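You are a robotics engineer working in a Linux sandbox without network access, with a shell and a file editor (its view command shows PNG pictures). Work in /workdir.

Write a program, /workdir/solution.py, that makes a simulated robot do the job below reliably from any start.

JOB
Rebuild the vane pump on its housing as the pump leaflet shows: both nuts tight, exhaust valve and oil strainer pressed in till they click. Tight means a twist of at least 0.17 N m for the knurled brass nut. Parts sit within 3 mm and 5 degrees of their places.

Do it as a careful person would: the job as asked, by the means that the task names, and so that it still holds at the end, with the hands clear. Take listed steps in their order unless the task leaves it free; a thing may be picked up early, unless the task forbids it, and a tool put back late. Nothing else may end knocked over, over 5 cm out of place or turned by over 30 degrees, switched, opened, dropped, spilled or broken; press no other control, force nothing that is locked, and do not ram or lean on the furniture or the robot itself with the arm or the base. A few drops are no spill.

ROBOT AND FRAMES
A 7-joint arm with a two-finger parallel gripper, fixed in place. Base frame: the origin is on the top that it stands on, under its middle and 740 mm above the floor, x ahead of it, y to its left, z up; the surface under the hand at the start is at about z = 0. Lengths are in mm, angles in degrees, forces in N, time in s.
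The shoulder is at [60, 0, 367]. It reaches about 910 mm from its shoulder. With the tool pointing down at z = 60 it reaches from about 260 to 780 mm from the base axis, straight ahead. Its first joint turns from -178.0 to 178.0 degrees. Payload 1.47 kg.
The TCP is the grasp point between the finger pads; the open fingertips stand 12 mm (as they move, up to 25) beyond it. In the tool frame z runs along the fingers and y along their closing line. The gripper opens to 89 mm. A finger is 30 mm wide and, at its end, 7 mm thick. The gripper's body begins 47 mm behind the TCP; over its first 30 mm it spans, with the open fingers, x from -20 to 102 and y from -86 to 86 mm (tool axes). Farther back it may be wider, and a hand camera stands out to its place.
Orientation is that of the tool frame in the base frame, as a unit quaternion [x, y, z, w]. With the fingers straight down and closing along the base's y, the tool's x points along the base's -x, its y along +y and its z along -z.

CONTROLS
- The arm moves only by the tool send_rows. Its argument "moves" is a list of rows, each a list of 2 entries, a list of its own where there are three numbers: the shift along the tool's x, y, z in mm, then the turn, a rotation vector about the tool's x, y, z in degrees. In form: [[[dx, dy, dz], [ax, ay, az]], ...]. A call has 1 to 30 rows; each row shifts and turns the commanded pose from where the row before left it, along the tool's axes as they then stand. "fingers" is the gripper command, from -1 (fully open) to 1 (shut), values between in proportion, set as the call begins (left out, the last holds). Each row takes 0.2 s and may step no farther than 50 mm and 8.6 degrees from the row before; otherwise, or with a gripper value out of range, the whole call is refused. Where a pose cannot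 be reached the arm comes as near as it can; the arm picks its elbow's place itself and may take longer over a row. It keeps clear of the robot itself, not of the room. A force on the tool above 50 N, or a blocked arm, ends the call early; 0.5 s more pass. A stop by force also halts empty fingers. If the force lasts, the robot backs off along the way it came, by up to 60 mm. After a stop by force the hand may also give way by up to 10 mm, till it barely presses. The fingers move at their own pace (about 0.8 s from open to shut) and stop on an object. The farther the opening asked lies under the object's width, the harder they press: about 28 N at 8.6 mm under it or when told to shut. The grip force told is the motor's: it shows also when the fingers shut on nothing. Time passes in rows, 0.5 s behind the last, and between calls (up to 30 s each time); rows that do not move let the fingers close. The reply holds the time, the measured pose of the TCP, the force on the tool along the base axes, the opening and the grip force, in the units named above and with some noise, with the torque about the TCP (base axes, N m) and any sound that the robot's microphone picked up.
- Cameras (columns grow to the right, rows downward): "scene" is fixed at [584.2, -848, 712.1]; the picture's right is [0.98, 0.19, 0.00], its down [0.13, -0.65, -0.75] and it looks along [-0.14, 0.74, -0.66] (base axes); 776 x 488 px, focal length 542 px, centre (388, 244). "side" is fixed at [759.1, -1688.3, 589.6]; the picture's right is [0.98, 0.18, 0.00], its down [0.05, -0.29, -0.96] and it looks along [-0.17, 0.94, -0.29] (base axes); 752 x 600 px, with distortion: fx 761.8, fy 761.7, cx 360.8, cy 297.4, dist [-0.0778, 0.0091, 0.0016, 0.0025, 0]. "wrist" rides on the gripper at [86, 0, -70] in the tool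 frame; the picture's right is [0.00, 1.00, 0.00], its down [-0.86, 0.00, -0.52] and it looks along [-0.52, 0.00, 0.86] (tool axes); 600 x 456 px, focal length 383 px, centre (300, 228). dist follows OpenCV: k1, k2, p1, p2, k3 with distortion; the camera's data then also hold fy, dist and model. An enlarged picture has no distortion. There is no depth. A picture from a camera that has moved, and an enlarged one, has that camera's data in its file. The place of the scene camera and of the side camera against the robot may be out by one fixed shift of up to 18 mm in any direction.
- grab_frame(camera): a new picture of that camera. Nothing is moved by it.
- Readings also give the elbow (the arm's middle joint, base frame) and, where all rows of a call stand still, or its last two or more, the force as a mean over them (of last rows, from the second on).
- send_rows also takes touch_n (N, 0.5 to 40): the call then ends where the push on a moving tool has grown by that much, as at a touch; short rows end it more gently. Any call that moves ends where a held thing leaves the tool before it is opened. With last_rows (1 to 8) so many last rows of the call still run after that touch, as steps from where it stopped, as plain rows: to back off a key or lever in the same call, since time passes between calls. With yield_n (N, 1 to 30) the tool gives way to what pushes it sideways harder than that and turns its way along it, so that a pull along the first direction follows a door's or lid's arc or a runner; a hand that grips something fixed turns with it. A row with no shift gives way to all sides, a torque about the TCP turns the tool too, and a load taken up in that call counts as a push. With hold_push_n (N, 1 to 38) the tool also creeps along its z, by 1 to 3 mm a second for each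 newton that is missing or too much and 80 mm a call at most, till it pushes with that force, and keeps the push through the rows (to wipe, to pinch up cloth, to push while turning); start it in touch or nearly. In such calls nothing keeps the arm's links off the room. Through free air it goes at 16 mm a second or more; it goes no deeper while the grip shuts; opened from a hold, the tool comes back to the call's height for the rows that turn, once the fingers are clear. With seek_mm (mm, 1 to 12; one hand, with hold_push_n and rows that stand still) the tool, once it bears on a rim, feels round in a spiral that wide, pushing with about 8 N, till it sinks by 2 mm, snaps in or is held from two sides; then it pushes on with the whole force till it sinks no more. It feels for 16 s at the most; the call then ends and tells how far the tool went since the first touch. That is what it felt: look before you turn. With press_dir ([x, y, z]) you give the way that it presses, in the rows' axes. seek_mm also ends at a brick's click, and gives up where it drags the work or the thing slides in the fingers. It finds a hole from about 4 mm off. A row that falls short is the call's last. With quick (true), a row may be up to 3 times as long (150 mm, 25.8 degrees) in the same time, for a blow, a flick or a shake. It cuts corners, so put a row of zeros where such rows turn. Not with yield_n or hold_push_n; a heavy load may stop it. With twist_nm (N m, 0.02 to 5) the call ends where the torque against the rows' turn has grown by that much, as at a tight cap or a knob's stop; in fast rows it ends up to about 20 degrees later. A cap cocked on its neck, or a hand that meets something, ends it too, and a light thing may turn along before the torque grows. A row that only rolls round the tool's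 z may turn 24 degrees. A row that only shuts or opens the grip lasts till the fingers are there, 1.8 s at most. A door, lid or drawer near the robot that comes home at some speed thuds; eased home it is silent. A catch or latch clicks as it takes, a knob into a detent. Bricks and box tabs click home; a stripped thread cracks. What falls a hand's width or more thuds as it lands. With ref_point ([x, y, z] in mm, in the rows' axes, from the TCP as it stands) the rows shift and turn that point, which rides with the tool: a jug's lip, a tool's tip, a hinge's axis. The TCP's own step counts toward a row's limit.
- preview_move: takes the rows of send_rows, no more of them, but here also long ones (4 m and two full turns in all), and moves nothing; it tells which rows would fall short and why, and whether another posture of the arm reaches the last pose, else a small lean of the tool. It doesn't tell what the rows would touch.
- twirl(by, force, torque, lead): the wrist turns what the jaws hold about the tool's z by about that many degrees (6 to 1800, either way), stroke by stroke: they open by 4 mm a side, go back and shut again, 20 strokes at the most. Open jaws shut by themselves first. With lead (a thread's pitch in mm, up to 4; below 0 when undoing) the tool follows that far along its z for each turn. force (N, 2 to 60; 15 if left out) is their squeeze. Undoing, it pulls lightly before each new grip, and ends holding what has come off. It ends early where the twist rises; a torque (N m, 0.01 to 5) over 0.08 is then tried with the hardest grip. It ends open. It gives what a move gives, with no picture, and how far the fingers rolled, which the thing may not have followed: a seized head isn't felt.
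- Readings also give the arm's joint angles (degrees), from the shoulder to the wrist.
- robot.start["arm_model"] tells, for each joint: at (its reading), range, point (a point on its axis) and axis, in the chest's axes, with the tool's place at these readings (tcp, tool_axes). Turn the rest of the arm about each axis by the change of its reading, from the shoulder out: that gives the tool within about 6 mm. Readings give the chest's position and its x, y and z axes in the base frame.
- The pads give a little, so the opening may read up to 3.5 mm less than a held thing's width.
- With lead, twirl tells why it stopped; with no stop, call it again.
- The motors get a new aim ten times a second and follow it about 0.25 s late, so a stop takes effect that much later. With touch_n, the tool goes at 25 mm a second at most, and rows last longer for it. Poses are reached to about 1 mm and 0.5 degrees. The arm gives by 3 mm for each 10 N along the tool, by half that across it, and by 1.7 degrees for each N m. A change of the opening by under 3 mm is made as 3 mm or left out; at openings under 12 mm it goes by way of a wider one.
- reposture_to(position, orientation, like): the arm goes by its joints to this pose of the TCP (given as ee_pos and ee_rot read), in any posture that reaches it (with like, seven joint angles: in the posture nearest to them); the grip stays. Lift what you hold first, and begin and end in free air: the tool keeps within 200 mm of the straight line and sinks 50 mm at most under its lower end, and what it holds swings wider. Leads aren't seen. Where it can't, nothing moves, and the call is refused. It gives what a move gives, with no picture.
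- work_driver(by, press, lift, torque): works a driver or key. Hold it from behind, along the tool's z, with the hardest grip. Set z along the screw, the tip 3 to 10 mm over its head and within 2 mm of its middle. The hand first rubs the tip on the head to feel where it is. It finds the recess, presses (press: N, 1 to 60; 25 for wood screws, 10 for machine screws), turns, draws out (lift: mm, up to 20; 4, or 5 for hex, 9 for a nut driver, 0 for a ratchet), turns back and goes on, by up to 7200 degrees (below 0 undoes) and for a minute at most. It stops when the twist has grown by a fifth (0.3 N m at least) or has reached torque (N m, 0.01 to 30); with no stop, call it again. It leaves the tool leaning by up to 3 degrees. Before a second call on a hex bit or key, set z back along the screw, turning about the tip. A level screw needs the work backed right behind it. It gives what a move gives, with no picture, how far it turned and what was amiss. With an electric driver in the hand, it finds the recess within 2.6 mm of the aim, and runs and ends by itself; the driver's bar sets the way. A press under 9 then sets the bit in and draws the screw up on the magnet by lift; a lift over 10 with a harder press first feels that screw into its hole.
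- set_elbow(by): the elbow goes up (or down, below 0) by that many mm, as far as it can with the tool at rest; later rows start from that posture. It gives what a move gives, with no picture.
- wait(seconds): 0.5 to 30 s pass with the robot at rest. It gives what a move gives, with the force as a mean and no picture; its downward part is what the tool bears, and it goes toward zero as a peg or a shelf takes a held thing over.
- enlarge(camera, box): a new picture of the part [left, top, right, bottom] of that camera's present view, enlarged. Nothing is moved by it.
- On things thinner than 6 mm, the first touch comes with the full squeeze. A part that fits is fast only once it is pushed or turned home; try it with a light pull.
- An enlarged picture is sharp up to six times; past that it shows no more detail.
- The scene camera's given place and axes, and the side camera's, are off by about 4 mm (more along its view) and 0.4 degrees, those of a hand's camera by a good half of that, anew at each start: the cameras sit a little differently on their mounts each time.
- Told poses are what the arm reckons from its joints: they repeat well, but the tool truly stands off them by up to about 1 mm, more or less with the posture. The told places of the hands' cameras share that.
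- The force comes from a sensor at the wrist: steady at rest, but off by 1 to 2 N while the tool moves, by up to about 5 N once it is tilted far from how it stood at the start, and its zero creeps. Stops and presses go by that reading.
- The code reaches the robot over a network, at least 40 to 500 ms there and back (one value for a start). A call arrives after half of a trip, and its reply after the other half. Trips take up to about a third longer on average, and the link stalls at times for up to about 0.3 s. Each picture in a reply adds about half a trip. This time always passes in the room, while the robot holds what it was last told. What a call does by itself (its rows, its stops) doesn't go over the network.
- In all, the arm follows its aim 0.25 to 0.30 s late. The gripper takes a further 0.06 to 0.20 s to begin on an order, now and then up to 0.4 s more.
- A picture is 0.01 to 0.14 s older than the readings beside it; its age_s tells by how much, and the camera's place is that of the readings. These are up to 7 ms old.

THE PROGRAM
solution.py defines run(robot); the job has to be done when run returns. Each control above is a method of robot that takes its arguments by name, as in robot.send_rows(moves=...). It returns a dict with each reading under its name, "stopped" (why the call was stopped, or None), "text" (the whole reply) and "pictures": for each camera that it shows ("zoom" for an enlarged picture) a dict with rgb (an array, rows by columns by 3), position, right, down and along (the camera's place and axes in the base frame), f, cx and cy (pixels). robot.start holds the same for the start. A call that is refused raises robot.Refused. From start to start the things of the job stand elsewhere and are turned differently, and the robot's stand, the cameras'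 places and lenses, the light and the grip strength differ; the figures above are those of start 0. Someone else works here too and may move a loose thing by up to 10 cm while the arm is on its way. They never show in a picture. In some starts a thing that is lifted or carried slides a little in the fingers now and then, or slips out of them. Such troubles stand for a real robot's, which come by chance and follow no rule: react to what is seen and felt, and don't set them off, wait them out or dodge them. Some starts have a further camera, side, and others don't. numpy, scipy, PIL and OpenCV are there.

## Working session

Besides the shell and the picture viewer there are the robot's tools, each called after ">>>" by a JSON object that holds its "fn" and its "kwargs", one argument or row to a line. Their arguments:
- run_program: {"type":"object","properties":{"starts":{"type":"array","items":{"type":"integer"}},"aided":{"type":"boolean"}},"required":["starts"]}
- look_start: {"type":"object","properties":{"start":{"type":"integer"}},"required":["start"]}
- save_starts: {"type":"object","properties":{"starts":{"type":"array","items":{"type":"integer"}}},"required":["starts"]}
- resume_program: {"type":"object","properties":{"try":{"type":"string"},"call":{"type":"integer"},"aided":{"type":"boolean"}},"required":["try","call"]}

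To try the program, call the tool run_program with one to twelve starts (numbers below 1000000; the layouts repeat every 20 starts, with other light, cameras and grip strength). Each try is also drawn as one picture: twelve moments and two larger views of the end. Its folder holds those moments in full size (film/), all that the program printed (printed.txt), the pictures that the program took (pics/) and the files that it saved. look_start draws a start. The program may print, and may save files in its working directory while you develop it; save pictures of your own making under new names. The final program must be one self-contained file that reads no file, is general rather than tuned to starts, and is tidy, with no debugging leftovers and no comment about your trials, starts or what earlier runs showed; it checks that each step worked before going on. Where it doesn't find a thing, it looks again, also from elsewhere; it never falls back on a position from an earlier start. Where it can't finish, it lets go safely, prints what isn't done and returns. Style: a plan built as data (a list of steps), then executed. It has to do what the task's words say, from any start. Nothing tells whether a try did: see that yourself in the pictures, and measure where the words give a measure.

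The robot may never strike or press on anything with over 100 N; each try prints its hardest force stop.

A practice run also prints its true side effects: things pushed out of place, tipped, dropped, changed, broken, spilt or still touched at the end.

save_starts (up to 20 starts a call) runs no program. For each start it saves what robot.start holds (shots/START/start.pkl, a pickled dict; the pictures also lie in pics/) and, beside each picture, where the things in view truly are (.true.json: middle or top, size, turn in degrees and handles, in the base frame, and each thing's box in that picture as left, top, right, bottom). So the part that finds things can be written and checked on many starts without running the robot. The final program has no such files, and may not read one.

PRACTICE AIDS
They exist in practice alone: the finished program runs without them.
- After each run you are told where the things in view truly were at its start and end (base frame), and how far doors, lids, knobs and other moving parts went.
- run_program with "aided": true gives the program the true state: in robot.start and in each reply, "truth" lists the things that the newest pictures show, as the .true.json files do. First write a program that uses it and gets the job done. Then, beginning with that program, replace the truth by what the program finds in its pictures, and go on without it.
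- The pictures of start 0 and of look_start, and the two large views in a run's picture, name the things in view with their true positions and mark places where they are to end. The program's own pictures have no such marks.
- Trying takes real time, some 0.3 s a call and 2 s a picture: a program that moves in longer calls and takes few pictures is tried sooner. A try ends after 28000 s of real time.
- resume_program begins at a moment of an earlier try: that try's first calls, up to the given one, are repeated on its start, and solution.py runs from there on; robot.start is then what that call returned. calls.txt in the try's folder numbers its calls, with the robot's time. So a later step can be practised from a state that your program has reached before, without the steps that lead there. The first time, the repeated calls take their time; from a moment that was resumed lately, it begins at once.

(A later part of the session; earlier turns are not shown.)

```bash
cd /workdir && cat src/d_hand.py src/f_arm.py
```

```text
# ---------------------------------------------------------------- the robot's body

FULL_OPENING = 88.9
FINGER_HALF_WIDTH = 15.0
CAMERA = pose((85.5, 0, -70.6), np.array([[0, -0.8557, -0.5175], [1, 0, 0], [0, -0.5175, 0.8557]]))


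def tip_length(opening):
    """How far the fingertips stand beyond the TCP; the fingers swing on 55 mm links."""
    return float(np.sqrt(55 ** 2 - (opening / 2 - 9) ** 2) - 30)


class Hand:
    """The gripper at one opening, as boxes in the tool frame."""

    def __init__(self, opening):
        tip, pad = tip_length(opening), opening / 2
        finger = [(-15, 15, pad, pad + 7, tip - 20, tip), (-15.5, 15.5, pad, pad + 14, tip - 42, tip - 17),
                  (-20, 20, pad, pad + 27, tip - 75, tip - 36), (-9, 9, pad, 56 + 0.68 * pad, -60 - 0.62 * pad, tip - 52)]
        body = [(-21, 21, -54, 54, -95, -47), (-17, 17, -53, 53, -150, -95), (-30, 30, -40, 40, -150, -58),
                (-38, 38, -25, 25, -150, -95), (-57, -30, -18, 18, -118, -76),
                (68, 104, -18, 18, -92, -52), (30, 80, -8, 8, -122, -75)]
        boxes = np.array(finger + [(a, b, -d, -c, e, f) for a, b, c, d, e, f in finger] + body)
        self.centres, self.halves = (boxes[:, 1::2] + boxes[:, ::2]) / 2, (boxes[:, 1::2] - boxes[:, ::2]) / 2
        self.corners = (self.centres[:, None] + self.halves[:, None] * CORNERS).reshape(-1, 3)
        self.body = self.corners[-len(body) * len(CORNERS):]

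    def distance(self, points):
        """Distance of each point from the hand, below zero inside."""
        beyond = abs(points[:, None] - self.centres) - self.halves
        return (np.linalg.norm(beyond.clip(0), axis=2) + beyond.max(2).clip(None, 0)).min(1)

    def hides(self, points, eye):
        """For each point, whether a finger lies between it and the eye, or nearly."""
        centres, halves = self.centres[:8], self.halves[:8] + 0.7
        way = (eye - points)[:, None] + 1e-9
        a, b = (centres - halves - points[:, None]) / way, (centres + halves - points[:, None]) / way
        return (np.minimum(a, b).max(2).clip(0) < np.maximum(a, b).min(2).clip(None, 1)).any(1)


hand_at = lru_cache(64)(Hand)


class Kinematics:
    """The arm's model, as the robot gives it."""

    def __init__(self, start):
        model = start["arm_model"]
        chest = pose(start["chest position"], np.transpose(start["chest axes"]))
        self.zero, self.limits = np.array(model["at"]), np.array(model["range"])
        self.points, self.axes = carry(chest, model["point"]), unit(np.array(model["axis"]) @ chest[:3, :3].T)
        self.tool = chest @ pose(model["tcp"], np.transpose(model["tool_axes"]))
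        self.shoulder = self.points[0]

    def forward(self, joints):
        """The tool's pose, a point on each joint's axis, and the axes."""
        frame, points, axes = np.eye(4), [], []
        for point, axis, angle in zip(self.points, self.axes, joints - self.zero):
            points.append(carry(frame, point))
            axes.append(frame[:3, :3] @ axis)
            rotation = turn(axis * angle)
            frame = frame @ pose(point - rotation @ point, rotation)
        return frame @ self.tool, np.array(points), np.array(axes)

    def solve(self, target, joints, mobility=np.ones(7), rounds=8):
        """Joint angles near the given ones that reach the target, or None."""
        for _ in range(rounds):
            tool, points, axes = self.forward(joints)
            twist = cv2.Rodrigues(target[:3, :3] @ tool[:3, :3].T)[0][:, 0]
            error = np.concatenate([target[:3, 3] - tool[:3, 3], 300 * twist])
            if np.linalg.norm(error) < 2:
                return joints
            jacobian = np.hstack([np.cross(axes, tool[:3, 3] - points), 300 * axes]).T * mobility
            step = np.degrees(mobility * (jacobian.T @ np.linalg.solve(jacobian @ jacobian.T + 100 * np.eye(6), error)))
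            joints = joints + step / max(1.0, abs(step).max() / 20)
        return None

    def azimuth(self, frame):
        return bearing(frame[:3, 3] - self.shoulder)

    def wrist(self, frame):
        """Where the wrist's centre stands from the shoulder when the arm is in its natural posture."""
        back = frame[:3, 3] - 247 * frame[:3, 2] - self.shoulder
        outward = unit(back * (1, 1, 0))
        return back - 76 * unit(outward - frame[:3, 2] * (outward @ frame[:3, 2]))

    def within_reach(self, frame):
        wrist = self.wrist(frame)
        return np.linalg.norm(wrist) < 642 and np.hypot(*wrist[:2]) > 160

    def natural(self, frame):
        """Joint angles for a pose with the elbow up, or None."""
        wrist = self.wrist(frame)
        span = min(np.linalg.norm(wrist), 640)
        lift = np.degrees(np.arccos((298 ** 2 + span ** 2 - 351 ** 2) / (2 * 298 * span)))
        fold = 203 - np.degrees(np.arccos((298 ** 2 + 351 ** 2 - span ** 2) / (2 * 298 * 351)))
        pitch = angle_between(EZ, wrist) - lift - 10
        seed = np.array([bearing(wrist), pitch, 0, fold, 0, 0, 0])
        tool, _, axes = self.forward(seed)
        seed[5] = swing(tool[:3, 2], frame[:3, 2]) @ axes[5]
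        seed[6] = wrap(bearing(wrist) - split(frame)[1])
        joints = self.solve(frame, seed, np.array([1, 1, 0.6, 1, 1, 1, 1]), 25)
        if joints is not None:
            joints[6] = wrap(joints[6])
        return joints

    def allows(self, joints, margin):
        return joints is not None and (np.minimum(joints - self.limits[:, 0], self.limits[:, 1] - joints) > margin).all()

    def link_points(self, joints):
        """Points along the middle of the elbow, the forearm and the wrist."""
        tool, points, axes = self.forward(joints)
        return np.vstack([points[2:4], points[5] - np.outer((0, 50, 100, 150, 210, 270), axes[4]),
                          tool[:3, 3] - np.outer((175, 215, 250), tool[:3, 2])])


def split(frame):
    """A tool pose's lean from straight down (a rotation vector) and the heading of its x axis."""
    lean = swing(-EZ, frame[:3, 2])
    return lean, bearing(turn(-lean) @ frame[:3, 0])


def tool_pose(position, heading, lean=(0, 0, 0)):
    return pose(position, turn(lean) @ turn(EZ * heading) @ np.diag([1.0, -1, -1]))


def stand_clouds(shoulder):
    """Points on the robot's mounting plate, its pedestal, its column and the mast behind it."""
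    return [Prism([rectangle(138, 173, (-2, 47), 6.0)], 70, 100).skin()[::2], Lathe([(112, 0), (112, 70)]).skin()[::7],
            Lathe([(66, 100), (66, 300), (85, 320), (85, 430)], centre=shoulder[:2]).skin()[::23],
            Lathe([(32, 100), (32, 800)], centre=(-95, 159)).skin()[::41]]


class Fence:
    """The rectangle of the bench top. Walls and shelves may stand beyond it, but in front there is an aisle."""
    AISLE = 140.0

    def __init__(self, points, frame):
        self.back = inverse(frame)
        local = carry(self.back, points)[:, :2]
        self.low, self.high = local.min(0), local.max(0)

    def with_aisle(self):
        wider = copy(self)
        wider.low = self.low - (0, self.AISLE)
        return wider

    def room(self, points):
        local = carry(self.back, points)[..., :2]
        return np.minimum(local - self.low, self.high - local).min(-1)

    def including(self, points, margin):
        wider, local = copy(self), carry(self.back, points)[:, :2]
        wider.low, wider.high = np.minimum(self.low, local.min(0) - margin), np.maximum(self.high, local.max(0) + margin)
        return wider


class Obstacles:
    """The things to keep clear of, as points; each group has its own safety margin."""
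    LINK_RADIUS, WALL_MARGIN = 54.0, 30.0
    FAR = 25.0

    def __init__(self, groups, fence):
        self.points, self.fence = np.vstack([points for points, _ in groups]), fence.with_aisle()
        self.margins = np.concatenate([np.full(len(points), float(margin)) for points, margin in groups])
        self.tall = self.points[:, 2] > 60

    def admitting(self, links, corners):
        """The same, with the fence moved out to where the arm and the hand already are."""
        wider = copy(self)
        wider.fence = self.fence.including(links, self.LINK_RADIUS + self.WALL_MARGIN + 5).including(corners, self.FAR)
        return wider

    def near(self, frame, low, high):
        local = carry(inverse(frame), self.points)
        close = ((local > low - self.FAR - 12) & (local < high + self.FAR + 12)).all(1)
        return local[close], self.margins[close]

    def hand_room(self, hand, frame):
        points, margins = self.near(frame, hand.corners.min(0), hand.corners.max(0))
        inside = self.fence.room(carry(frame, hand.corners)).min(initial=self.FAR)
        return (hand.distance(points) - margins).min(initial=inside)

    def part_room(self, shape, frame):
        low, high = shape.skin.min(0), shape.skin.max(0)
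        points, margins = self.near(frame, low, high)
        return (np.linalg.norm(points - points.clip(low, high), axis=1) - margins).min(initial=self.FAR)

    def link_room(self, links):
        gaps = cdist(links, self.points[self.tall]) - self.margins[self.tall]
        return min(gaps.min(), links[:, 2].min() - 10, self.fence.room(links).min() - self.WALL_MARGIN) - self.LINK_RADIUS


# ---------------------------------------------------------------- moving the arm

class Trouble(Exception):
    """Something did not go as meant; the step may be tried again."""


class NoWay(Trouble):
    """There is no clear way to a pose; nothing has moved."""


COMPLIANCE = np.array([0.15, 0.15, 0.3])


class Arm:
    """Sends the arm to poses.

    aim is the commanded pose, from which each row counts. bias is what has to be added to the
    tool's readings for them to agree with the told places of the hand's camera. tare is the
    force that was read when the hand was last in free air.
    """

    def __init__(self, robot):
        self.robot, self.reading = robot, robot.start
        self.kinematics = Kinematics(robot.start)
        self.bias, self.pictures = np.zeros(6), 0
        self.aim, self.doubt = self.tool, 1.0
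        self.clicked, self.tare = False, np.zeros(3)

    @property
    def tool(self):
        return nudged(pose(self.reading["ee_pos"], Rotation.from_quat(self.reading["ee_rot"]).as_matrix()), self.bias)

    @property
    def joints(self):
        return np.array(self.reading["joint angles"], float)

    @property
    def opening(self):
        return float(self.reading["opening"])

    @property
    def force(self):
        return self.reading["wrist_force"] - self.tare

    def agree_with(self, tool):
        """Learns the bias from the tool's pose as a picture tells it."""
        self.pictures += 1
        change = change_between(self.tool, tool) / min(self.pictures, 4)
        self.bias, self.aim = self.bias + change, nudged(self.aim, change)

    def take_in(self, reply, aim=None):
        """Notes a reply. Without a known aim, the measured pose has to stand for it."""
        self.reading = reply
        self.clicked |= bool(re.search("heard:.*(snap|click)", reply["text"]))
        if aim is None:
            self.aim, self.doubt = self.tool, 1 + self.force @ self.force / 4
        else:
            self.aim = aim
        return reply

    def rows(self, frames):
        steps = [inverse(a) @ b for a, b in zip([self.aim, *frames], frames)]
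        return [[step[:3, 3].round(4).tolist(), turn_vector(step).round(4).tolist()] for step in steps]

    def follow(self, frames, **options):
        """Goes through these poses, one row each; tells whether it got to the end."""
        for first in range(0, len(frames), 30):
            batch = frames[first:first + 30]
            reply = self.robot.send_rows(moves=self.rows(batch), **options)
            arrived = not reply["stopped"] and "out of reach" not in reply["text"]
            self.take_in(reply, batch[-1] if arrived and "hold_push_n" not in options else None)
            if not arrived:
                return False
        return True

    def straight(self, goal, speed, start=None):
        """Poses on the straight way to a goal, for a speed in mm/s."""
        start = self.aim if start is None else start
        change = change_between(start, goal)
        count = int(max(np.linalg.norm(change[:3]) / (0.2 * speed), np.linalg.norm(change[3:]) / 8)) + 1
        return [nudged(start, change * (i + 1) / count) for i in range(count)]

    def glide(self, frames):
        """A move through free air, ending at rest."""
        if not self.follow(frames + [frames[-1]] * 2):
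            raise Trouble(f"the arm stopped short ({self.reading['stopped'] or 'out of reach'})")
        if np.linalg.norm(self.force) < 8:
            self.tare = self.tare + self.force
        trust = self.doubt / (1 + self.doubt)
        self.aim, self.doubt = nudged(self.aim, trust * change_between(self.aim, self.tool)), trust + 0.02

    def move(self, goal, speed=80.0):
        self.glide(self.straight(goal, speed))

    def corrected(self, goal):
        """What to aim at for a goal straight below, given how the tool now stands off its aim."""
        return shifted(goal, 0.4 * (self.aim - self.tool)[:3, 3])

    def feel(self, goal, speed, touch):
        """Moves toward a goal till the push grows by touch; tells whether it met something."""
        return not self.follow(self.straight(goal, speed), touch_n=touch)

    def bear(self, force, till=lambda: False):
        """Pushes straight down in small steps up to a force, easing any pull to the side."""
        start = self.tool
        for _ in range(14):
            if self.force[2] > force - 2.5 or till():
                return
            aside = (0.5 * (start - self.tool)[:3, 3] + 0.12 * self.force) * (1, 1, 0)
            arrived = self.follow([shifted(self.aim, aside - EZ * min(2.5, 0.22 * (force - self.force[2])))] * 4)
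            note('    bear', (self.tool - start)[:3, 3], (self.aim - start)[:3, 3], self.force, self.opening)
            if not arrived:
                return

    def alight(self):
        """Sinks the last millimetres, till the fingertips rest lightly on the floor."""
        for _ in range(7):
            if self.force[2] < 0.8:
                self.follow([shifted(self.aim, -EZ * 0.6)] * 2)
                note('    alight', self.tool[2, 3], self.force)

    def worm(self, force):
        """Pushes down in small steps and gives way to the side, as a chamfer leads, till the tool sinks."""
        start = self.tool
        for _ in range(8):
            step = (0.22 * self.force * (1, 1, 0)).clip(-0.7, 0.7) - EZ * np.clip(0.2 * (force - self.force[2]), -1, 1)
            arrived = self.follow([shifted(self.aim, step)] * 2)
            note('    worm', (self.tool - start)[:3, 3], (self.aim - start)[:3, 3], self.force)
            if not arrived or (start - self.tool)[2, 3] > 1.5:
                return

    def seek(self, width, force):
        """Feels round in a spiral, pushing down, and follows the held part as far as it sinks."""
        self.follow([self.aim] * 3, hold_push_n=force, press_dir=(-self.aim[2, :3]).tolist(), seek_mm=width)

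    def ease(self):
        """Takes the strain out of the arm where it still bears on something."""
        if np.linalg.norm(self.force) > 6:
            give = self.aim[:3, :3] @ (self.force @ self.aim[:3, :3] * COMPLIANCE)
            self.follow([shifted(self.aim, give)] * 3)
            self.take_in(self.reading)

    def rest(self, rows=3):
        self.follow([self.aim] * rows)

    def open_to(self, width):
        rows = 3 + int(abs(width - self.opening) / 18) + 3 * (min(width, self.opening) < 12)
        self.follow([self.aim] * rows, fingers=float(np.clip(1 - 2 * width / FULL_OPENING, -1, 1)))

    def coordinates(self, frame, roll):
        """Azimuth, distance and height round the shoulder, lean, and the heading that suits this wrist roll."""
        lean, heading = split(frame)
        azimuth = self.kinematics.azimuth(frame)
        distance = np.linalg.norm((frame[:3, 3] - self.kinematics.shoulder)[:2])
        return np.array([azimuth, distance, frame[2, 3], *(turn(-EZ * azimuth) @ lean),
                         azimuth - roll + wrap(heading - azimuth + roll)])

    def frame_at(self, coordinates):
        azimuth, distance, height, *lean, heading = coordinates
        position = (*(self.kinematics.shoulder[:2] + polar(distance, azimuth)), height)
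        return tool_pose(position, heading, turn(EZ * azimuth) @ lean)

    def routes(self, goal, roll):
        """Ways to a goal that swing round the shoulder, from the lowest to the highest."""
        ends = self.coordinates(self.aim, self.joints[6]), self.coordinates(goal, roll)
        lowest = max(ends[0][2], ends[1][2])
        for height in [None, lowest] + [z for z in (130, 190, 260, 340, 420) if z > lowest + 20]:
            for drawn_in in (False, True) if height else (False,):
                vias = [end.copy() for end in ends] if height else []
                for via in vias:
                    via[2] = height
                    if drawn_in:
                        via[1], via[3:6] = np.clip(via[1], 300, 520), via[3:6] / 3
                stops, frames = [ends[0], *vias, ends[1]], []
                for a, b in zip(stops, stops[1:]):
                    change = abs(b - a)
                    length = np.linalg.norm([np.radians(change[0]) * max(a[1], b[1]), *change[1:3]])
                    lean = np.radians(max(np.linalg.norm(a[3:6]), np.linalg.norm(b[3:6])))
                    angle = change[6] + np.linalg.norm(change[3:6]) + lean * change[0]
                    count = int(np.ceil(max(length / 30, angle / 8.3) - 1e-6))
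                    frames += [self.frame_at(a + (b - a) * (i + 1) / count) for i in range(count)]
                yield frames or [goal]

    def room(self, frame, obstacles, load):
        """The least distance of the hand and its load from the bench and all on it."""
        hand = hand_at(self.opening)
        gaps = [obstacles.hand_room(hand, frame), carry(frame, hand.corners)[:, 2].min()]
        if load:
            shape, hold = load
            gaps += [obstacles.part_room(shape, frame @ hold), carry(frame @ hold, shape.skin)[:, 2].min()]
        return min(gaps)

    def is_clear(self, frames, obstacles, load):
        """Whether hand, load and arm keep their distance; they may come closer where the way begins and ends."""
        ends = [(end[:3, 3], self.room(end, obstacles, load) - 1) for end in (self.aim, frames[-1])]
        for frame in frames:
            needed = min(16, *(gap + 0.15 * max(0, np.linalg.norm(frame[:3, 3] - end) - 50) for end, gap in ends))
            if self.room(frame, obstacles, load) < needed:
                return False
        joints = self.joints
        least = min(0.0, obstacles.link_room(self.kinematics.link_points(joints)) - 1)
        for frame in frames:
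            joints = self.kinematics.solve(frame, joints)
            if not self.kinematics.allows(joints, -2) or obstacles.link_room(self.kinematics.link_points(joints)) < least:
                return False
        return True

    def can_follow(self, frames):
        sparse = frames[::-1][::(len(frames) - 1) // 30 + 1][::-1]
        return "would fall short" not in self.robot.preview_move(moves=self.rows(sparse))["text"]

    def travel(self, goal, obstacles, load=None, onward=()):
        """Goes to a goal by a clear way, provided the poses onward can be reached from there.

        load is the (shape, pose in the tool frame) of a held part.
        """
        joints = self.kinematics.natural(goal)
        if joints is not None and obstacles.link_room(self.kinematics.link_points(joints)) > -5:
            obstacles = obstacles.admitting(self.kinematics.link_points(self.joints), carry(self.aim, hand_at(self.opening).corners))
            tail = [frame for a, b in zip([goal, *onward], onward) for frame in self.straight(b, 150, a)]
            clear = (frames for frames in self.routes(goal, joints[6]) if self.is_clear(frames, obstacles, load))
            for frames in islice(clear, 3):
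                if self.can_follow(frames + tail):
                    self.glide(frames)
                    return self.straighten(joints, obstacles, load)
        note('noway', goal[:3, 3], split(goal), joints, self.joints)
        raise NoWay("there is no clear way for the arm")

    def straighten(self, joints, obstacles, load):
        """Takes up these joint angles where the elbow has wandered far from them and there is room."""
        goal = self.aim
        frames = [self.kinematics.forward(between)[0] for between in np.linspace(self.joints, joints, 9)]
        needed = min(15, self.room(goal, obstacles, load) - 3)
        if abs(joints - self.joints).max() > 25 and all(self.room(frame, obstacles, load) > max(needed, 8) for frame in frames):
            note('straighten', self.joints, max(np.linalg.norm(f[:3, 3] - goal[:3, 3]) for f in frames))
            told = nudged(goal, -self.bias)
            try:
                self.take_in(self.robot.reposture_to(position=told[:3, 3].tolist(), like=joints.tolist(),
                                                     orientation=Rotation.from_matrix(told[:3, :3]).as_quat().tolist()))
            except self.robot.Refused:
                return
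            note('   ->', self.joints, self.tool[:3, 3] - goal[:3, 3])
```

```bash
cd /workdir && cat src/h_grasp.py src/z_run.py
```

```text
# ---------------------------------------------------------------- choosing a grasp

HOVER = 45.0
TIP_CLEARANCE = 1.0


@dataclass
class Grasp:
    """hold is the part's pose in the tool frame; goal is its pose when it is let go."""
    grip: Grip
    hold: np.ndarray
    goal: np.ndarray

    @property
    def opening(self):
        return self.grip.width and min(FULL_OPENING, max(12.5, self.grip.width + 2 * self.grip.gap))

    def tool_for(self, frame):
        return frame @ inverse(self.hold)


class Planner:
    """Finds the ways in which a part can be taken from where it lies.

    In the pump it is to be let go at seat, after a way down of length rise, with the fingertips above level.
    """
    TILTS = range(-64, 65, 8)

    def __init__(self, kinematics, bench, part, seat, level, rise):
        self.kinematics, self.part, self.seat, self.level, self.rise = kinematics, part, seat, level, rise
        self.bench, self.obstacles, self.screen = bench, bench.obstacles(but=part), bench.screen()
        self.floor = min(part.floor, bench.floor_at(part.middle))
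        self.rooms = {}

    def strain(self, tool, slope=0.1):
        """How awkward a tool pose is for the arm; the fingers' closing line may slope by that much at most."""
        if tool[2, 2] > -0.39 or abs(tool[2, 1]) > slope or not self.kinematics.within_reach(tool):
            return np.inf
        lean, heading = split(tool)
        roll = abs(wrap(self.kinematics.azimuth(tool) - heading))
        return np.linalg.norm(lean) + 0.03 * roll + 0.5 * max(0.0, roll - 140)

    def directions(self, grip):
        """The turns of the tool, in the part's frame, that give a grip, with their strain at the pick."""
        frame, slope = self.part.frame, min(0.5, 0.1 + np.radians(self.part.tilt))
        for (rank, way), sign in product(enumerate(grip.ways or level_ways(range(0, 180, 15))), (1, -1)):
            closing = frame[:3, :3] @ way * sign
            for tilt in self.TILTS if abs(closing[2]) < slope else ():
                along = turn(closing * tilt) @ unit(closing * closing[2] - EZ)
                rotation = np.column_stack([np.cross(closing, along), closing, along])
                tool = pose(carry(frame, grip.point) - along * (tip_length(grip.width) - grip.least), rotation)
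                strain = self.strain(tool, slope)
                if np.isfinite(strain):
                    yield frame[:3, :3].T @ rotation, strain + 0.3 * rank * bool(grip.ways)

    def options(self, grips, goals, floor):
        """All grasps in which the fingertips stay above the floors at both ends, with their costs."""
        for grip in grips:
            offsets, span = np.array(grip.offsets, float), grip.width / 2 + grip.gap + 7
            for rotation, strain in self.directions(grip):
                fingers = pose(grip.point, rotation)
                hold = pose(EZ * tip_length(grip.width)) @ inverse(fingers)
                for goal in goals:
                    cost, depths = strain + 1.5 * self.strain(goal @ fingers), grip.depth
                    if not np.isfinite(cost):
                        continue
                    for frame, level in ((self.part.frame, self.floor), (goal, floor)):
                        across, aslant, along, height = frame[2] @ fingers
                        corners = height - offsets * across - FINGER_HALF_WIDTH * abs(across) - span * abs(aslant)
                        depths = np.minimum(depths, (corners - level - TIP_CLEARANCE) / -along)
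                    for offset, deepest in zip(offsets, depths):
                        for depth in np.arange(deepest, grip.least - 0.01, -8):
                            yield (cost + max(offset / 2, -2 * offset) + 40 * (1 - depth / grip.depth),
                                   Grasp(grip, shifted(hold, (offset, 0, -depth)), goal))

    def room(self, grasp, frame, rise):
        """The room that the hand has at a pose of the part and on the way up from it; below 0 if the arm can't."""
        tool = grasp.tool_for(frame)
        key = (*tool[:3, 3].round(), *tool[:3, :2].round(2).flat, grasp.opening)
        if key not in self.rooms:
            room = carry(tool, hand_at(grasp.opening).body)[:, 2].min() - 3
            for height, width in product((0, 12, 30), (grasp.opening, grasp.grip.width)):
                if room > 0:
                    room = min(room, self.obstacles.hand_room(hand_at(width), shifted(tool, EZ * height)))
            for end in (tool, shifted(tool, EZ * rise)):
                if room > 0:
                    joints = self.kinematics.natural(end)
                    if not self.kinematics.allows(joints, 5) or self.obstacles.link_room(self.kinematics.link_points(joints)) < 0:
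                        room = -1.0
            self.rooms[key] = room
        return self.rooms[key]

    def grasps(self, grips, goals, floor=0.0, rise=HOVER):
        """Workable grasps, best first. rise is the length of the way down to the goals."""
        found, skin = [], self.part.kind.shape.skin[::3]
        for cost, grasp in sorted(self.options(grips, goals, floor), key=lambda option: option[0]):
            if len(found) >= 12 and (cost > min(total for total, _ in found) or len(found) >= 60):
                break
            pick = self.room(grasp, self.part.frame, HOVER)
            place = self.room(grasp, grasp.goal, rise) if pick > 0.7 else -1.0
            if place > 0.7 and hand_at(grasp.grip.width).distance(carry(grasp.hold, skin)).min() > -0.3:
                eye = (grasp.tool_for(self.part.frame) @ CAMERA)[:3, 3] + EZ * HOVER
                hidden = self.screen.hides(carry(self.part.frame, skin), eye).mean()
                found.append((cost + 60 / pick + 20 / place + 40 * hidden, grasp))
        return [grasp for _, grasp in sorted(found, key=lambda option: option[0])]

    def fitting_grasps(self):
        kind = self.part.kind
        twins = [pose(yaw=yaw) for yaw in range(0, 360, 15)] if kind.round else kind.twins
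        return self.grasps([grip for grip in kind.grips if grip.fitting], [self.seat @ twin for twin in twins], self.level, self.rise)

    def rough_grips(self):
        """Grips of a lying round part by its two outermost points in any level direction."""
        frame, skin = self.part.frame, self.part.kind.shape.skin
        for way in level_ways(range(0, 180, 6)) @ frame[:3, :3]:
            extent = skin @ way
            ends = [skin[abs(extent - end) < 0.3].mean(0) for end in (extent.min(), extent.max())]
            if angle_between(way, ends[1] - ends[0]) < 25:
                yield Grip(np.mean(ends, 0), np.ptp(extent), 3, 7, [way], 3.5, (0, 4, -4, 7, -7, 9, -9))

    def layings(self, rest, place, drop=0.0):
        kind = self.part.kind
        return [kind.resting(rest, place, drop, yaw) @ twin for yaw in range(0, 360, 20) for twin in kind.twins]

    def turnings(self, places):
        """Grips and goals that set the part down turned further upright."""
        kind = self.part.kind
        for rest, drop, place in product(range(kind.stemmed, self.part.rest), (0.0, 4.5), places):
            yield kind.grips, self.layings(rest, place, drop)

    def shiftings(self, places):
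        """Grips and goals that set the part down as it lies."""
        kind, rotation = self.part.kind, self.part.frame[:3, :3]
        for grips, place in product((kind.grips, list(self.rough_grips()) if kind.round else []), places):
            if self.part.tilt > 3 and not kind.round:
                yield grips, self.layings(self.part.rest, place)
            yield grips, [kind.grounded(turn(EZ * yaw) @ rotation, place, 0.0) for yaw in range(0, 360, 20)]

    def leads_on(self, frame, places):
        """Whether the part, lying about so on the bench, could be fitted or turned further upright."""
        later, kind = copy(self), self.part.kind
        for yaw in (-12, 12):
            later.part, later.floor = Part(kind, nudged(frame, (0, 0, 0, 0, 0, yaw))), 0.0
            if not (later.fitting_grasps() or any(later.grasps(*choice) for choice in later.turnings(places))):
                return False
        return True

    def staging_grasps(self, places):
        """Grasps that bring the part to one of these places on the bench, from where it is easier to take."""
        makeshift = []
        for grips, goals in chain(self.turnings(places), self.shiftings(places)):
            while grasps := self.grasps(grips, goals):
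                makeshift, best = makeshift or grasps, grasps[0].goal
                if self.leads_on(best, places):
                    return grasps
                goals = [goal for goal in goals if np.linalg.norm(change_between(best, goal)[3:]) > 50]
        return makeshift

    def stances(self, point, opening):
        """Tool poses of all headings and tilts with the lowest edge of the fingertips just over the floor at a point."""
        for heading, tilt in product(range(0, 360, 15), (0, 20, -20, 32, -32, 42, -42)):
            tool = tool_pose((0, 0, 0), heading) @ pose(rotation=turn(EY * tilt))
            edge = carry(tool, (-np.sign(tool[2, 0].round(6)) * FINGER_HALF_WIDTH, 0, tip_length(opening)))
            yield shifted(tool, np.array([*point[:2], self.floor + 1.5]) - edge)

    def access(self, stroke):
        """From how many sides the open hand could get at the part after it has been pushed by a stroke."""
        part, room = self.part, self.obstacles.part_room
        rooms = [room(part.kind.shape, shifted(part.frame, stroke * share + 3 * EZ)) for share in np.linspace(0, 1, 7)]
        if min(rooms) < min(rooms[0], 2) - 0.5 or rooms[-1] < 2 or np.ptp(self.bench.floor_at(part.skin + stroke)) > 0:
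            return 0
        opening = min(FULL_OPENING, round(2 * part.kind.shape.radius))
        return sum(self.kinematics.within_reach(tool) and self.obstacles.hand_room(hand_at(opening), shifted(tool, EZ * 2)) > 3
                   for tool in self.stances(part.middle + stroke, opening))

    def shoves(self):
        """Ways to push the part to where it is easier to get at, with the shut fingers or with one open finger."""
        part, options = self.part, []
        for way, length in product(level_ways(range(0, 360, 15)), (35, 70)):
            access = self.access(way * length)
            for opening in (0, FULL_OPENING) if access else ():
                for tool in self.stances(part.middle + way * opening / 2, opening):
                    if abs(way @ tool[:3, 1]) > 0.99 or abs(way @ tool[:3, 1]) < 0.01 and not opening:
                        cost = self.strain(tool) + (length + opening) / 4 - 30 * np.log(access)
                        options.append((cost, opening, tool, way, length))
        for cost, opening, tool, way, length in sorted(options, key=lambda option: option[0]):
            for back in np.arange(0, part.kind.shape.radius + 40, 1.5) if np.isfinite(cost) else ():
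                hold = inverse(shifted(tool, -way * back)) @ part.frame
                if hand_at(opening).distance(carry(hold, part.kind.shape.skin[::3])).min() > 2.5:
                    grasp = Grasp(Grip((0, 0, 0), opening, 0, 0), hold, shifted(part.frame, way * (length + 3)))
                    if all(self.room(grasp, shifted(part.frame, way * gone), HOVER) > 1 for gone in range(0, length + 8, 7)):
                        yield grasp
                    break


# ---------------------------------------------------------------- the plan

def stage(rotor, ring, vane, level, height, drop):
    return [Step(rotor, (0, 0, level), mouth=SHAFT_TOP - level, straddle=24),
            Step(ring, (0, 0, level), mouth=STUD_TOP - level, straddle=66),
            *(Step(vane, (x, 0, level), mouth=height, drop=drop, host=rotor) for x in (-19.9, 19.9))]


def make_plan():
    """The leaflet's steps, in its order."""
    return [Step(SEAL, (0, 0, 28), mouth=SHAFT_TOP - 28, proud=5.2, drop=5.3, straddle=17.5, finish=Fitter.press_flush),
            *stage(TALL_ROTOR, TALL_RING, BROWN_VANE, level=34, height=26, drop=13.8),
            Step(PLATE, (0, 0, 60), mouth=STUD_TOP - 60, drop=4.2, straddle=40),
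            *stage(SHORT_ROTOR, SHORT_RING, GREEN_VANE, level=66, height=16, drop=11.1),
            Step(COVER, (0, 0, 82), mouth=STUD_TOP - 82, straddle=40),
            *(Step(WASHER, (*stud, 90), mouth=STUD_TOP - 90, drop=8.2, straddle=9) for stud in STUDS),
            *(Step(NUT, (*stud, 91.6), mouth=STUD_TOP - 91.6, proud=5.5, straddle=9, finish=Fitter.tighten) for stud in STUDS),
            Step(STRAINER, (*STRAINER_PORT, 90), mouth=7, proud=4.6, finish=Fitter.press_in, host=COVER),
            Step(VALVE, (*VALVE_PORT, 90), mouth=7, proud=4.6, finish=Fitter.press_in, host=COVER)]


def execute(fitter, plan):
    """Does the steps in their order; gives those that are left undone."""
    left = list(plan)
    try:
        fitter.finder.take_stock()
        while left:
            note('=====', left[0].kind.name, fitter)
            fitter.carry_out(left[0])
            left.pop(0)
    except (Trouble, Missing, fitter.robot.Refused) as trouble:
        print(f"Giving up: {trouble}.")
    return left


def run(robot):
    plan = make_plan()
    fitter = Fitter(robot, [step.kind for step in plan])
    left = execute(fitter, plan)
    for leave in (fitter.hand.get_clear, fitter.hand.stand_back):
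        with suppress(Trouble, robot.Refused):
            leave()
    print(f"Not done: {', '.join(step.kind.name for step in left)}." if left else "The pump is rebuilt.")
```

```bash
cd /workdir && cat src/i_work.py
```

```text
# ---------------------------------------------------------------- handling the parts

class Handler:
    """Picks parts up, carries them and sets them down.

    spot is where the part in work was last known to be; misses are the tool poses at which picks have failed.
    """

    def __init__(self, finder):
        self.finder, self.eyes, self.arm, self.bench = finder, finder.eyes, finder.arm, finder.bench
        self.kind = self.grasp = self.spot = None
        self.misses = []

    @property
    def frame(self):
        """The pose of the held part."""
        return self.arm.tool @ self.grasp.hold

    def rise(self, height, speed=80.0):
        self.arm.move(shifted(self.arm.aim, EZ * height), speed)

    def has_failed(self, tool):
        return sum(np.linalg.norm((tool - miss)[:3, 3]) < 15 and abs(tool[:3, 1] @ miss[:3, 1]) > 0.94 for miss in self.misses) > 1

    def approach(self, part, grasps):
        """Brings the open hand over a part for the first of these grasps that the arm can get to."""
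        obstacles = self.bench.obstacles()
        for grasp in islice((grasp for grasp in grasps if not self.has_failed(grasp.tool_for(part.frame))), 10):
            tool = grasp.tool_for(part.frame)
            if abs(self.arm.opening - grasp.opening) > 3:
                self.arm.open_to(grasp.opening)
            try:
                self.arm.travel(shifted(tool, EZ * HOVER), obstacles, onward=[tool])
            except NoWay:
                continue
            note('grasp', part.kind.name, grasp.grip.width, carry(grasp.hold, grasp.grip.point), 'pick', np.linalg.norm(split(tool)[0]), split(tool)[1], 'place', np.linalg.norm(split(grasp.tool_for(grasp.goal))[0]), split(grasp.tool_for(grasp.goal))[1])
            return grasp
        raise NoWay(f"the hand cannot get at the {part.kind.name}")

    def confirm(self, part):
        """Takes a last look at a part from just above it and gives it as it lies now."""
        kind = part.kind
        view = self.eyes.screened(self.eyes.snap(part.middle, kind.shape.radius + 15))
        self.bench.forget(part)
        if part.sure and view.shows(part.skin).mean() < 0.6:
            return part
        seen = best_of(settle(view, kind, frame) for frame in [part.frame] + best_matches(view, kind.shape, [part.frame], 6))
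        note('hover', seen.middle, seen.middle - part.middle, seen.quality)
        if seen.quality < 0.9:
            rivals = [other for other in self.finder.spot_all(view, lookalikes(kind))
                      if not part.sure or abs(other.middle[2] - part.middle[2]) < 1]
            rival = best_of([seen] + rivals)
            if rival.quality > max(BELIEVABLE, seen.quality + 0.05) and not seen.lies_like(rival):
                note('rival', rival.kind.name, rival.middle, rival.kind.rest_of(rival.frame), rival.quality)
                self.bench.add(rival)
                raise Trouble(f"the {kind.name} lies otherwise than it seemed")
        if seen.quality < BELIEVABLE - 0.1 * part.sure:
            raise Trouble(f"the {kind.name} is not where it was seen")
        if not part.lies_like(seen, 7):
            self.bench.add(seen)
            raise Trouble(f"the {kind.name} has moved")
        return seen

    def reach_down(self, part, grasps):
        """Lowers the fingers beside a part; gives the part as it lies and the grasp that was chosen."""
        arm = self.arm
        self.spot = part.middle
        grasp = self.approach(part, grasps)
        part = self.confirm(part)
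        tool = grasp.tool_for(part.frame)
        tips = carry(tool, hand_at(grasp.opening).corners)[:, 2].min()
        overlap = part.skin[:, 2].max() - tips
        arm.move(shifted(tool, EZ * (overlap + 5)), 60)
        if not arm.follow(arm.straight(arm.corrected(tool), 12) + [arm.corrected(tool)] * 2, touch_n=4):
            if arm.tool[2, 3] - tool[2, 3] > 1.2:
                self.misses.append(tool)
                raise Trouble(f"the fingers met something beside the {part.kind.name}")
        if overlap < 4.5:
            arm.alight()
        return part, grasp

    def pick(self, part, grasps):
        arm = self.arm
        part, grasp = self.reach_down(part, grasps)
        point = carry(inverse(arm.tool) @ part.frame, grasp.grip.point) * (1, 0, 1)
        hold = shifted(grasp.hold, point - carry(grasp.hold, grasp.grip.point))
        self.kind, self.grasp = part.kind, Grasp(grasp.grip, hold, grasp.goal)
        arm.open_to(grasp.grip.width - 10)
        note('gripped', arm.opening, arm.reading['grasp_force'], arm.force, 'err', (arm.tool - grasp.tool_for(part.frame))[:3, 3])
        if not self.holding():
            self.misses.append(arm.tool)
            arm.open_to(grasp.opening)
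            raise Trouble(f"the fingers did not close on the {part.kind.name} as they should")
        if part.kind.flat and part.floor > self.bench.floor_at(part.middle) + 4:
            self.bench.posts.append(part.middle + 0.8 * (part.skin - part.middle) - EZ * np.ptp(part.skin[:, 2]))
        free = shifted(arm.aim, EZ * 12)
        arm.glide(arm.straight(free, 25) + arm.straight(shifted(arm.aim, EZ * HOVER), 80, free))
        self.check_grip()

    def shove(self, part, shoves):
        """Pushes a part along the floor and looks where it has got to."""
        arm = self.arm
        seen, grasp = self.reach_down(part, shoves)
        stroke, start = (grasp.goal - part.frame)[:3, 3], arm.tool
        arm.feel(shifted(arm.aim, stroke), 20, 8)
        note('shoved', stroke, (arm.tool - start)[:3, 3], arm.force)
        self.spot = seen.middle + (arm.tool - start)[:3, 3]
        arm.move(shifted(arm.aim, EZ - 4 * unit(stroke)), 20)
        self.rise(HOVER)
        self.finder.look_again(part.kind, self.spot)

    def holding(self):
        return self.grasp is not None and -3.6 < self.arm.opening - self.grasp.grip.width < 1.6

    def check_grip(self):
        self.spot = self.frame[:3, 3]
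        if not self.holding():
            raise Trouble(f"the {self.kind.name} has left the fingers")

    def carry_over(self, rise):
        tool = self.grasp.tool_for(self.grasp.goal)
        try:
            self.arm.travel(shifted(tool, EZ * rise), self.bench.obstacles(), (self.kind.shape, self.grasp.hold), [tool])
        finally:
            self.check_grip()

    def measure_hold(self, view=None):
        """Fits the held part in a picture, allowing for its having slid where enough of it shows beside the pads."""
        grasp, shape = self.grasp, self.kind.shape
        view = view or self.eyes.snap(carry(self.frame, shape.middle), shape.radius + 15)
        axes = view.tool[:3, :3]

        def fitted(sink, ways, slack, reach):
            frame = shifted(view.tool @ grasp.hold, -EZ * sink)
            lever = frame[:3, :3] @ -grasp.grip.point
            basis = np.block([[ways, np.radians(np.cross(axes.T, lever)).T], [np.zeros((3, 3)), axes]])
            frame = fit([view], shape, frame, basis * slack, reach)
            return agreement(view, shape, frame), inverse(view.tool) @ frame

        quality, hold = fitted(0, axes, (0.5, 0.15, 0.3, 0.05, 0.1, 0.5), 1.0)
        note('held', carry(hold, grasp.grip.point) - carry(grasp.hold, grasp.grip.point), turn_vector(hold @ inverse(grasp.hold)), quality)
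        if quality < 0.85 and (self.kind.flat or self.kind.round):
            ways = np.column_stack([np.cross(axes[:, 1], EZ), axes[:, 1], EZ])
            slid = max((fitted(sink, ways, (0.5, 0.15, 2, 0.05, 5, 1), 2.0) for sink in (0, 3, 6, 9, -3)), key=lambda match: match[0])
            note('  slid?', carry(slid[1], grasp.grip.point) - carry(grasp.hold, grasp.grip.point), turn_vector(slid[1] @ inverse(grasp.hold)), slid[0])
            if slid[0] > max(quality + 0.12, 0.6):
                quality, hold = slid
        if quality > 0.45:
            grasp.hold = hold
        view.screens.append((shape, view.tool @ grasp.hold))

    def lower(self, start, way, touch):
        """Goes down from a tool pose by that far, or till it meets something; slow at first and at last."""
        frames, gone = [], 0.0
        while gone < way:
            gone += 3.0 if 15 < gone < way - 9 else 1.0
            frames.append(shifted(start, -EZ * min(gone, way)))
        self.arm.follow(frames + frames[-1:], touch_n=touch)

    def descend(self, tool, height, touch):
        """Goes down to a tool pose, feeling its way from a little above that height over it."""
        above = shifted(tool, EZ * (height + 9))
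        self.arm.move(above, 60)
        self.lower(self.arm.corrected(above), height + 9, touch)
        note('  lower', (self.arm.tool - tool)[:3, 3], self.arm.force, bool(self.arm.reading['stopped']))

    def release(self):
        self.arm.ease()
        if self.grasp:
            self.spot = self.frame[:3, 3]
            self.arm.open_to(self.grasp.opening)
            self.grasp = None

    def free_spots(self, part):
        """Places on the bare bench, in easy reach and with room for the hand, nearest first."""
        bench = self.bench
        bare = ndimage.binary_closing(bench.bare_cells(self.eyes.overview()))
        cells = np.rint((bench.obstacles(but=part).points[:, :2] - bench.cells[0, 0, :2]) / bench.CELL).astype(int)
        bare[tuple(cells.clip(0, len(bare) - 1).T[::-1])] = False
        room = ndimage.distance_transform_edt(bare) * bench.CELL - part.kind.shape.radius
        reach = bench.distances(self.arm.kinematics.shoulder)
        cost = bench.distances(part.middle) / 4 + abs(reach - 470).clip(60) - 4 * room.clip(0, 60)
        cost[room < 15] = np.inf
        while np.isfinite(cost.min()):
            place = bench.cells.reshape(-1, 3)[cost.argmin()]
            cost[bench.distances(place) < 110] = np.inf
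            yield place

    def restage(self, planner):
        """Brings a part to where it is easier to take, turned further upright if that can be done."""
        part = planner.part
        grasps = planner.staging_grasps(list(islice(self.free_spots(part), 6)))
        note('restage', part.rest, [part.kind.rest_of(g.goal)[0] for g in grasps[:1]])
        try:
            self.pick(part, grasps)
        except NoWay:
            try:
                return self.shove(part, planner.shoves())
            finally:
                self.bench.forget(part)
        return self.set_down()

    def set_down(self):
        kind = self.kind
        self.carry_over(HOVER)
        self.measure_hold()
        self.descend(shifted(self.grasp.tool_for(self.grasp.goal), -EZ * 2.2), 5, 1.5)
        self.release()
        self.rise(HOVER)
        self.finder.look_again(kind, self.spot)

    def put_away(self):
        """Sets the held part down on the bench, the way up that it was to be let go."""
        kind, goal = self.kind, self.grasp.goal
        for place, yaw in product(islice(self.free_spots(Part(kind, self.frame)), 3), (0, 60, -60, 120, -120)):
            self.grasp.goal = kind.grounded(turn(EZ * yaw) @ goal[:3, :3], place, 0.0)
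            try:
                return self.set_down()
            except NoWay:
                if not self.grasp:
                    return None
        raise NoWay(f"there is no place to set the {kind.name} down")

    def get_clear(self):
        """Draws the hand up out of the work and sets down what it still holds."""
        arm = self.arm
        arm.ease()
        if not self.holding():
            self.release()
        lowest = carry(arm.tool, hand_at(arm.opening).corners)[:, 2].min()
        if self.grasp:
            lowest = min(lowest, carry(self.frame, self.kind.shape.skin)[:, 2].min())
        clear = STUD_TOP + 25 if np.linalg.norm((arm.tool - self.bench.pump)[:2, 3]) < 90 else HOVER + 10
        if lowest < clear - 3:
            self.rise(clear - lowest, 30 if self.grasp else 60)
        if self.grasp:
            self.put_away()

    def withdraw(self):
        self.release()
        self.get_clear()

    def stand_back(self):
        """Lets go of anything still held, on whatever is under it, and lifts the hand well clear."""
        if self.holding():
            self.lower(self.arm.aim, self.arm.aim[2, 3], 2)
        self.withdraw()
        self.rise(max(0.0, 200 - self.arm.aim[2, 3]))


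# ---------------------------------------------------------------- fitting the parts

FIRMEST = 44.0


@dataclass
class Step:
    """A part and its seat in the pump's frame.

    mouth is how far above its seat the part first meets the pump; proud, how far above its
    seat it stops by itself; drop, how far above that it is let go, for the fingers' sake.
    finish is what is done to it from there. straddle is the opening at which the fingertips
    can press on it. host is the fitted part that takes it, where that is not the housing.
    """
    kind: Kind
    seat: tuple
    mouth: float
    proud: float = 0.0
    drop: float = 0.0
    straddle: float = 0.0
    finish: Callable = None
    host: Kind = None

    @property
    def carried(self):
        """How far above its seat the part is carried."""
        return self.proud + self.drop


class Fitter:
    """Carries out the steps. pump is the pump's pose as last seen from close by."""
    TRIES = 12

    def __init__(self, robot, kinds):
        self.robot, self.arm = robot, Arm(robot)
        self.bench = Bench(self.arm.kinematics.shoulder)
        self.eyes = Eyes(robot, self.arm, self.bench)
        self.finder = Finder(self.eyes, kinds)
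        self.hand = Handler(self.finder)
        self.pump = None

    def seat_of(self, step):
        """A step's seat in the pump's frame, following its host's play; a round part's x axis points outward."""
        for part in self.bench.fitted:
            if part.kind is step.host:
                host = inverse(self.bench.pump) @ part.frame
                return pose(host[:3, 3] * (1, 1, 0), yaw=wrap(bearing(host[:3, 0]), 180)) @ pose(step.seat)
        return pose(step.seat, yaw=bearing(step.seat) * step.kind.round)

    def measure_pump(self, view):
        assembly = self.bench.assembly()
        frame = fit([view], assembly, self.bench.pump, (0.7, 0.7, 0.3, 0, 0, 0.2), 1.8)
        note('pump', (frame - self.bench.pump)[:3, 3], turn_vector(frame @ inverse(self.bench.pump))[2], agreement(view, assembly, frame))
        self.pump = frame if agreement(view, assembly, frame) > 0.45 else self.bench.pump

    def planner_for(self, part, step):
        seat = self.bench.pump @ self.seat_of(step)
        around = self.bench.floor_at(carry(self.bench.pump, at_height([(0, 20), (0, 40)], 0.0))).min()
        return Planner(self.arm.kinematics, self.bench, part, shifted(seat, EZ * step.carried), max(seat[2, 3], around), self.rise_for(step))

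    @staticmethod
    def rise_for(step):
        """How far above its goal a part is clear of the studs."""
        return max(HOVER, STUD_TOP + 22 - step.seat[2] - step.carried - step.kind.shape.skin[:, 2].min())

    def fetch(self, step):
        """Takes the step's part in a grasp that can fit it, setting it down in between if need be."""
        for _ in range(5):
            part = self.finder.find(step.kind, self.hand.spot)
            planner = self.planner_for(part, step)
            try:
                return self.hand.pick(part, planner.fitting_grasps())
            except NoWay:
                self.hand.restage(planner)
        raise Trouble(f"the {step.kind.name} cannot be taken the right way")

    def height(self, step):
        """How far the held part is above its seat."""
        middle = step.kind.shape.middle
        return carry(self.hand.frame, middle)[2] - carry(self.pump @ self.seat_of(step), middle)[2]

    def insert(self, step):
        """Brings the held part over the pump and lowers it; where it is stopped short, feels for the way in."""
        arm, hand, grasp = self.arm, self.hand, self.hand.grasp
        hand.carry_over(self.rise_for(step))
        view = self.eyes.snap(carry(hand.frame, step.kind.shape.middle) - EZ * 25, 62)
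        hand.measure_hold(view)
        self.measure_pump(view)
        past = 0.0 if step.drop else 1.2
        tool = grasp.tool_for(self.pump @ inverse(self.bench.pump) @ grasp.goal)
        hand.descend(shifted(tool, -EZ * past), step.mouth - step.carried + past, 3.5)
        worm, seek = partial(arm.worm, 7), partial(arm.seek, force=4)
        for remedy in (worm, hand.measure_hold, worm, partial(seek, 2.5), worm, partial(seek, 4), hand.measure_hold):
            if not self.is_down(step):
                remedy()
                note('  remedy', getattr(remedy, 'func', remedy).__name__, self.height(step), arm.force)
            if not self.is_down(step):
                hand.lower(arm.aim, self.height(step) - step.carried + past, 3.5)
        note('  down', self.height(step) - step.carried, (arm.tool - tool)[:3, 3], arm.force)
        if not self.is_down(step):
            raise Trouble(f"the {step.kind.name} does not go in")

    def is_down(self, step):
        self.hand.check_grip()
        return self.height(step) < step.carried + 1.3

    def fingertips_over(self, point, heading, opening):
        """The upright tool pose with the fingertips at a point of the pump's frame."""
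        return tool_pose(carry(self.pump, point) + EZ * tip_length(opening), heading)

    def fingertip_height(self):
        return self.arm.tool[2, 3] - tip_length(self.arm.opening) - self.pump[2, 3]

    def reach_for(self, point, opening, headings):
        """Brings the empty hand, upright, with its fingertips to a point of the pump's frame."""
        arm, obstacles = self.arm, self.bench.obstacles()
        self.hand.withdraw()
        arm.open_to(opening)
        for heading in headings:
            tool = self.fingertips_over(point, heading, opening)
            with suppress(NoWay):
                if obstacles.hand_room(hand_at(opening), tool) > 1:
                    arm.travel(shifted(tool, EZ * max(10, STUD_TOP + 25 - point[2])), obstacles, onward=[tool])
                    return arm.move(tool, 50)
        raise Trouble("there is no room for the hand at the pump")

    def touch_top(self, step, height):
        """Lowers the fingertips onto a part that stands up to that height above its seat."""
        arm = self.arm
        headings = bearing(self.pump[:3, 0]) + np.array([0, 180, 30, 210, -30, 150])
        headings = sorted(headings, key=lambda heading: abs(wrap(heading - arm.kinematics.azimuth(self.pump))) > 90)
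        self.reach_for(carry(self.seat_of(step), step.kind.face + EZ * (height + 4.5)), step.straddle, headings)
        arm.feel(shifted(arm.aim, -EZ * (height + 6)), 7, 3)

    def press_flush(self, step):
        """Pushes the seal into its recess."""
        self.touch_top(step, step.proud + 1)
        for force in (26, FIRMEST):
            self.arm.bear(force)
            note('press', force, self.fingertip_height(), self.arm.force)
            if self.fingertip_height() < HOUSING.solids[0].high + 1.2:
                return
        raise Trouble("the seal does not go flush")

    def tighten(self, step):
        """Runs a nut down its thread till the twist is well over what counts as tight."""
        arm = self.arm
        headings = arm.kinematics.azimuth(self.pump) + np.array([40, 0, 80])
        self.reach_for(np.add(step.seat, EZ * (step.proud + 7)), 35, headings)
        for _ in range(8):
            reply = arm.take_in(self.robot.twirl(by=1800, force=15, torque=NUT_TWIST, lead=NUT_LEAD))
            note('twirl', self.fingertip_height(), arm.joints, arm.opening, arm.force)
            if "torque asked for" in (reply["stopped"] or ""):
                return
            if self.fingertip_height() < step.seat[2] + 2:
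                break
        raise Trouble("the nut does not come tight")

    def press_in(self, step):
        """Pushes a plug home till it clicks: in the grip, and if that is not enough, with the shut fingers."""
        arm = self.arm
        if self.hand.holding():
            arm.bear(FIRMEST, lambda: arm.clicked or self.height(step) < -2)
            note('push', self.height(step), arm.force, arm.opening, arm.clicked)
        if not arm.clicked:
            self.touch_top(step, step.proud)
            arm.bear(FIRMEST, lambda: arm.clicked)
            note('press', self.fingertip_height(), arm.force, arm.clicked)
        if not arm.clicked and abs(self.fingertip_height() - step.seat[2] - step.kind.face[2] + 0.5) > 0.7:
            raise Trouble(f"the {step.kind.name} does not click")

    def sight(self, view, step, height):
        """The step's part, if the view shows it at that height above its seat."""
        kind, seat = step.kind, shifted(self.seat_of(step), EZ * height)
        view.screens[1:] = [(kind.shape, self.pump @ seat)]
        self.measure_pump(view)
        view.screens[1:] = [(self.bench.assembly(), self.pump), (SHAFT, self.pump)]
        frame = fit([view], kind.crown, self.pump @ seat, (1, 1, 0.2, 0, 0, 2), 1.5)
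        found = inverse(self.pump) @ frame
        error, quality = change_between(seat, found), agreement(view, kind.crown, frame)
        coloured = kind is STRAINER or colour_share(view, kind.crown, kind.tint, frame) > 0.3
        note('sight', height, error, quality, colour_share(view, kind.crown, kind.tint, frame))
        if quality > 0.5 and coloured and np.linalg.norm(error[:3]) < 2.5:
            return Part(kind, self.bench.pump @ found, quality - 0.1 * np.linalg.norm(error[:3]))
        return None

    def inspect(self, step):
        """The step's part at or above its seat, as seen from where the hand is or else from either side."""
        point, radius = carry(self.pump @ self.seat_of(step), step.kind.shape.middle), max(45, step.kind.shape.radius + 12)
        across = bearing(self.pump[:3, 1])
        for side in (None, across, across + 180):
            view = self.eyes.snap(point, radius) if side is None else self.eyes.look(point, radius, 220, [side])
            if part := best_of(filter(None, (self.sight(view, step, height) for height in {0, step.proud}))):
                return part
        stuck = filter(None, (self.sight(view, step, height) for height in np.arange(2, step.mouth + 1, 2)))
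        return best_of(part for part in stuck if part.quality > 0.55)

    def rise_of(self, part, step):
        return part.frame[2, 3] - self.bench.pump[2, 3] - step.seat[2]

    def carry_out(self, step):
        """Does a step, trying again after a mishap, till the part is seen at its seat."""
        hand = self.hand
        hand.spot, self.pump = self.bench.pump[:3, 3], self.bench.pump
        brought = finished = False
        for _ in range(self.TRIES):
            try:
                hand.get_clear()
                part = self.inspect(step) if brought else None
                if part and self.rise_of(part, step) < 1.5 and (finished or not step.finish):
                    return self.bench.fitted.append(part)
                finished = False
                if not part:
                    note('fetch', brought)
                    brought = False
                    self.fetch(step)
                    brought, self.arm.clicked = True, False
                    self.insert(step)
                elif self.rise_of(part, step) > step.proud + 1.5:
                    note('TAMP', self.rise_of(part, step))
                    self.touch_top(step, self.rise_of(part, step))
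                    self.arm.bear(12)
                if step.finish:
                    step.finish(self, step)
                hand.release()
                finished = True
            except (Trouble, self.robot.Refused) as trouble:
                print(f"Trying again: {trouble}.")
                note('TROUBLE', trouble)
                self.finder.fallen.add(step.kind)
        raise Trouble(f"the {step.kind.name} could not be fitted")
```

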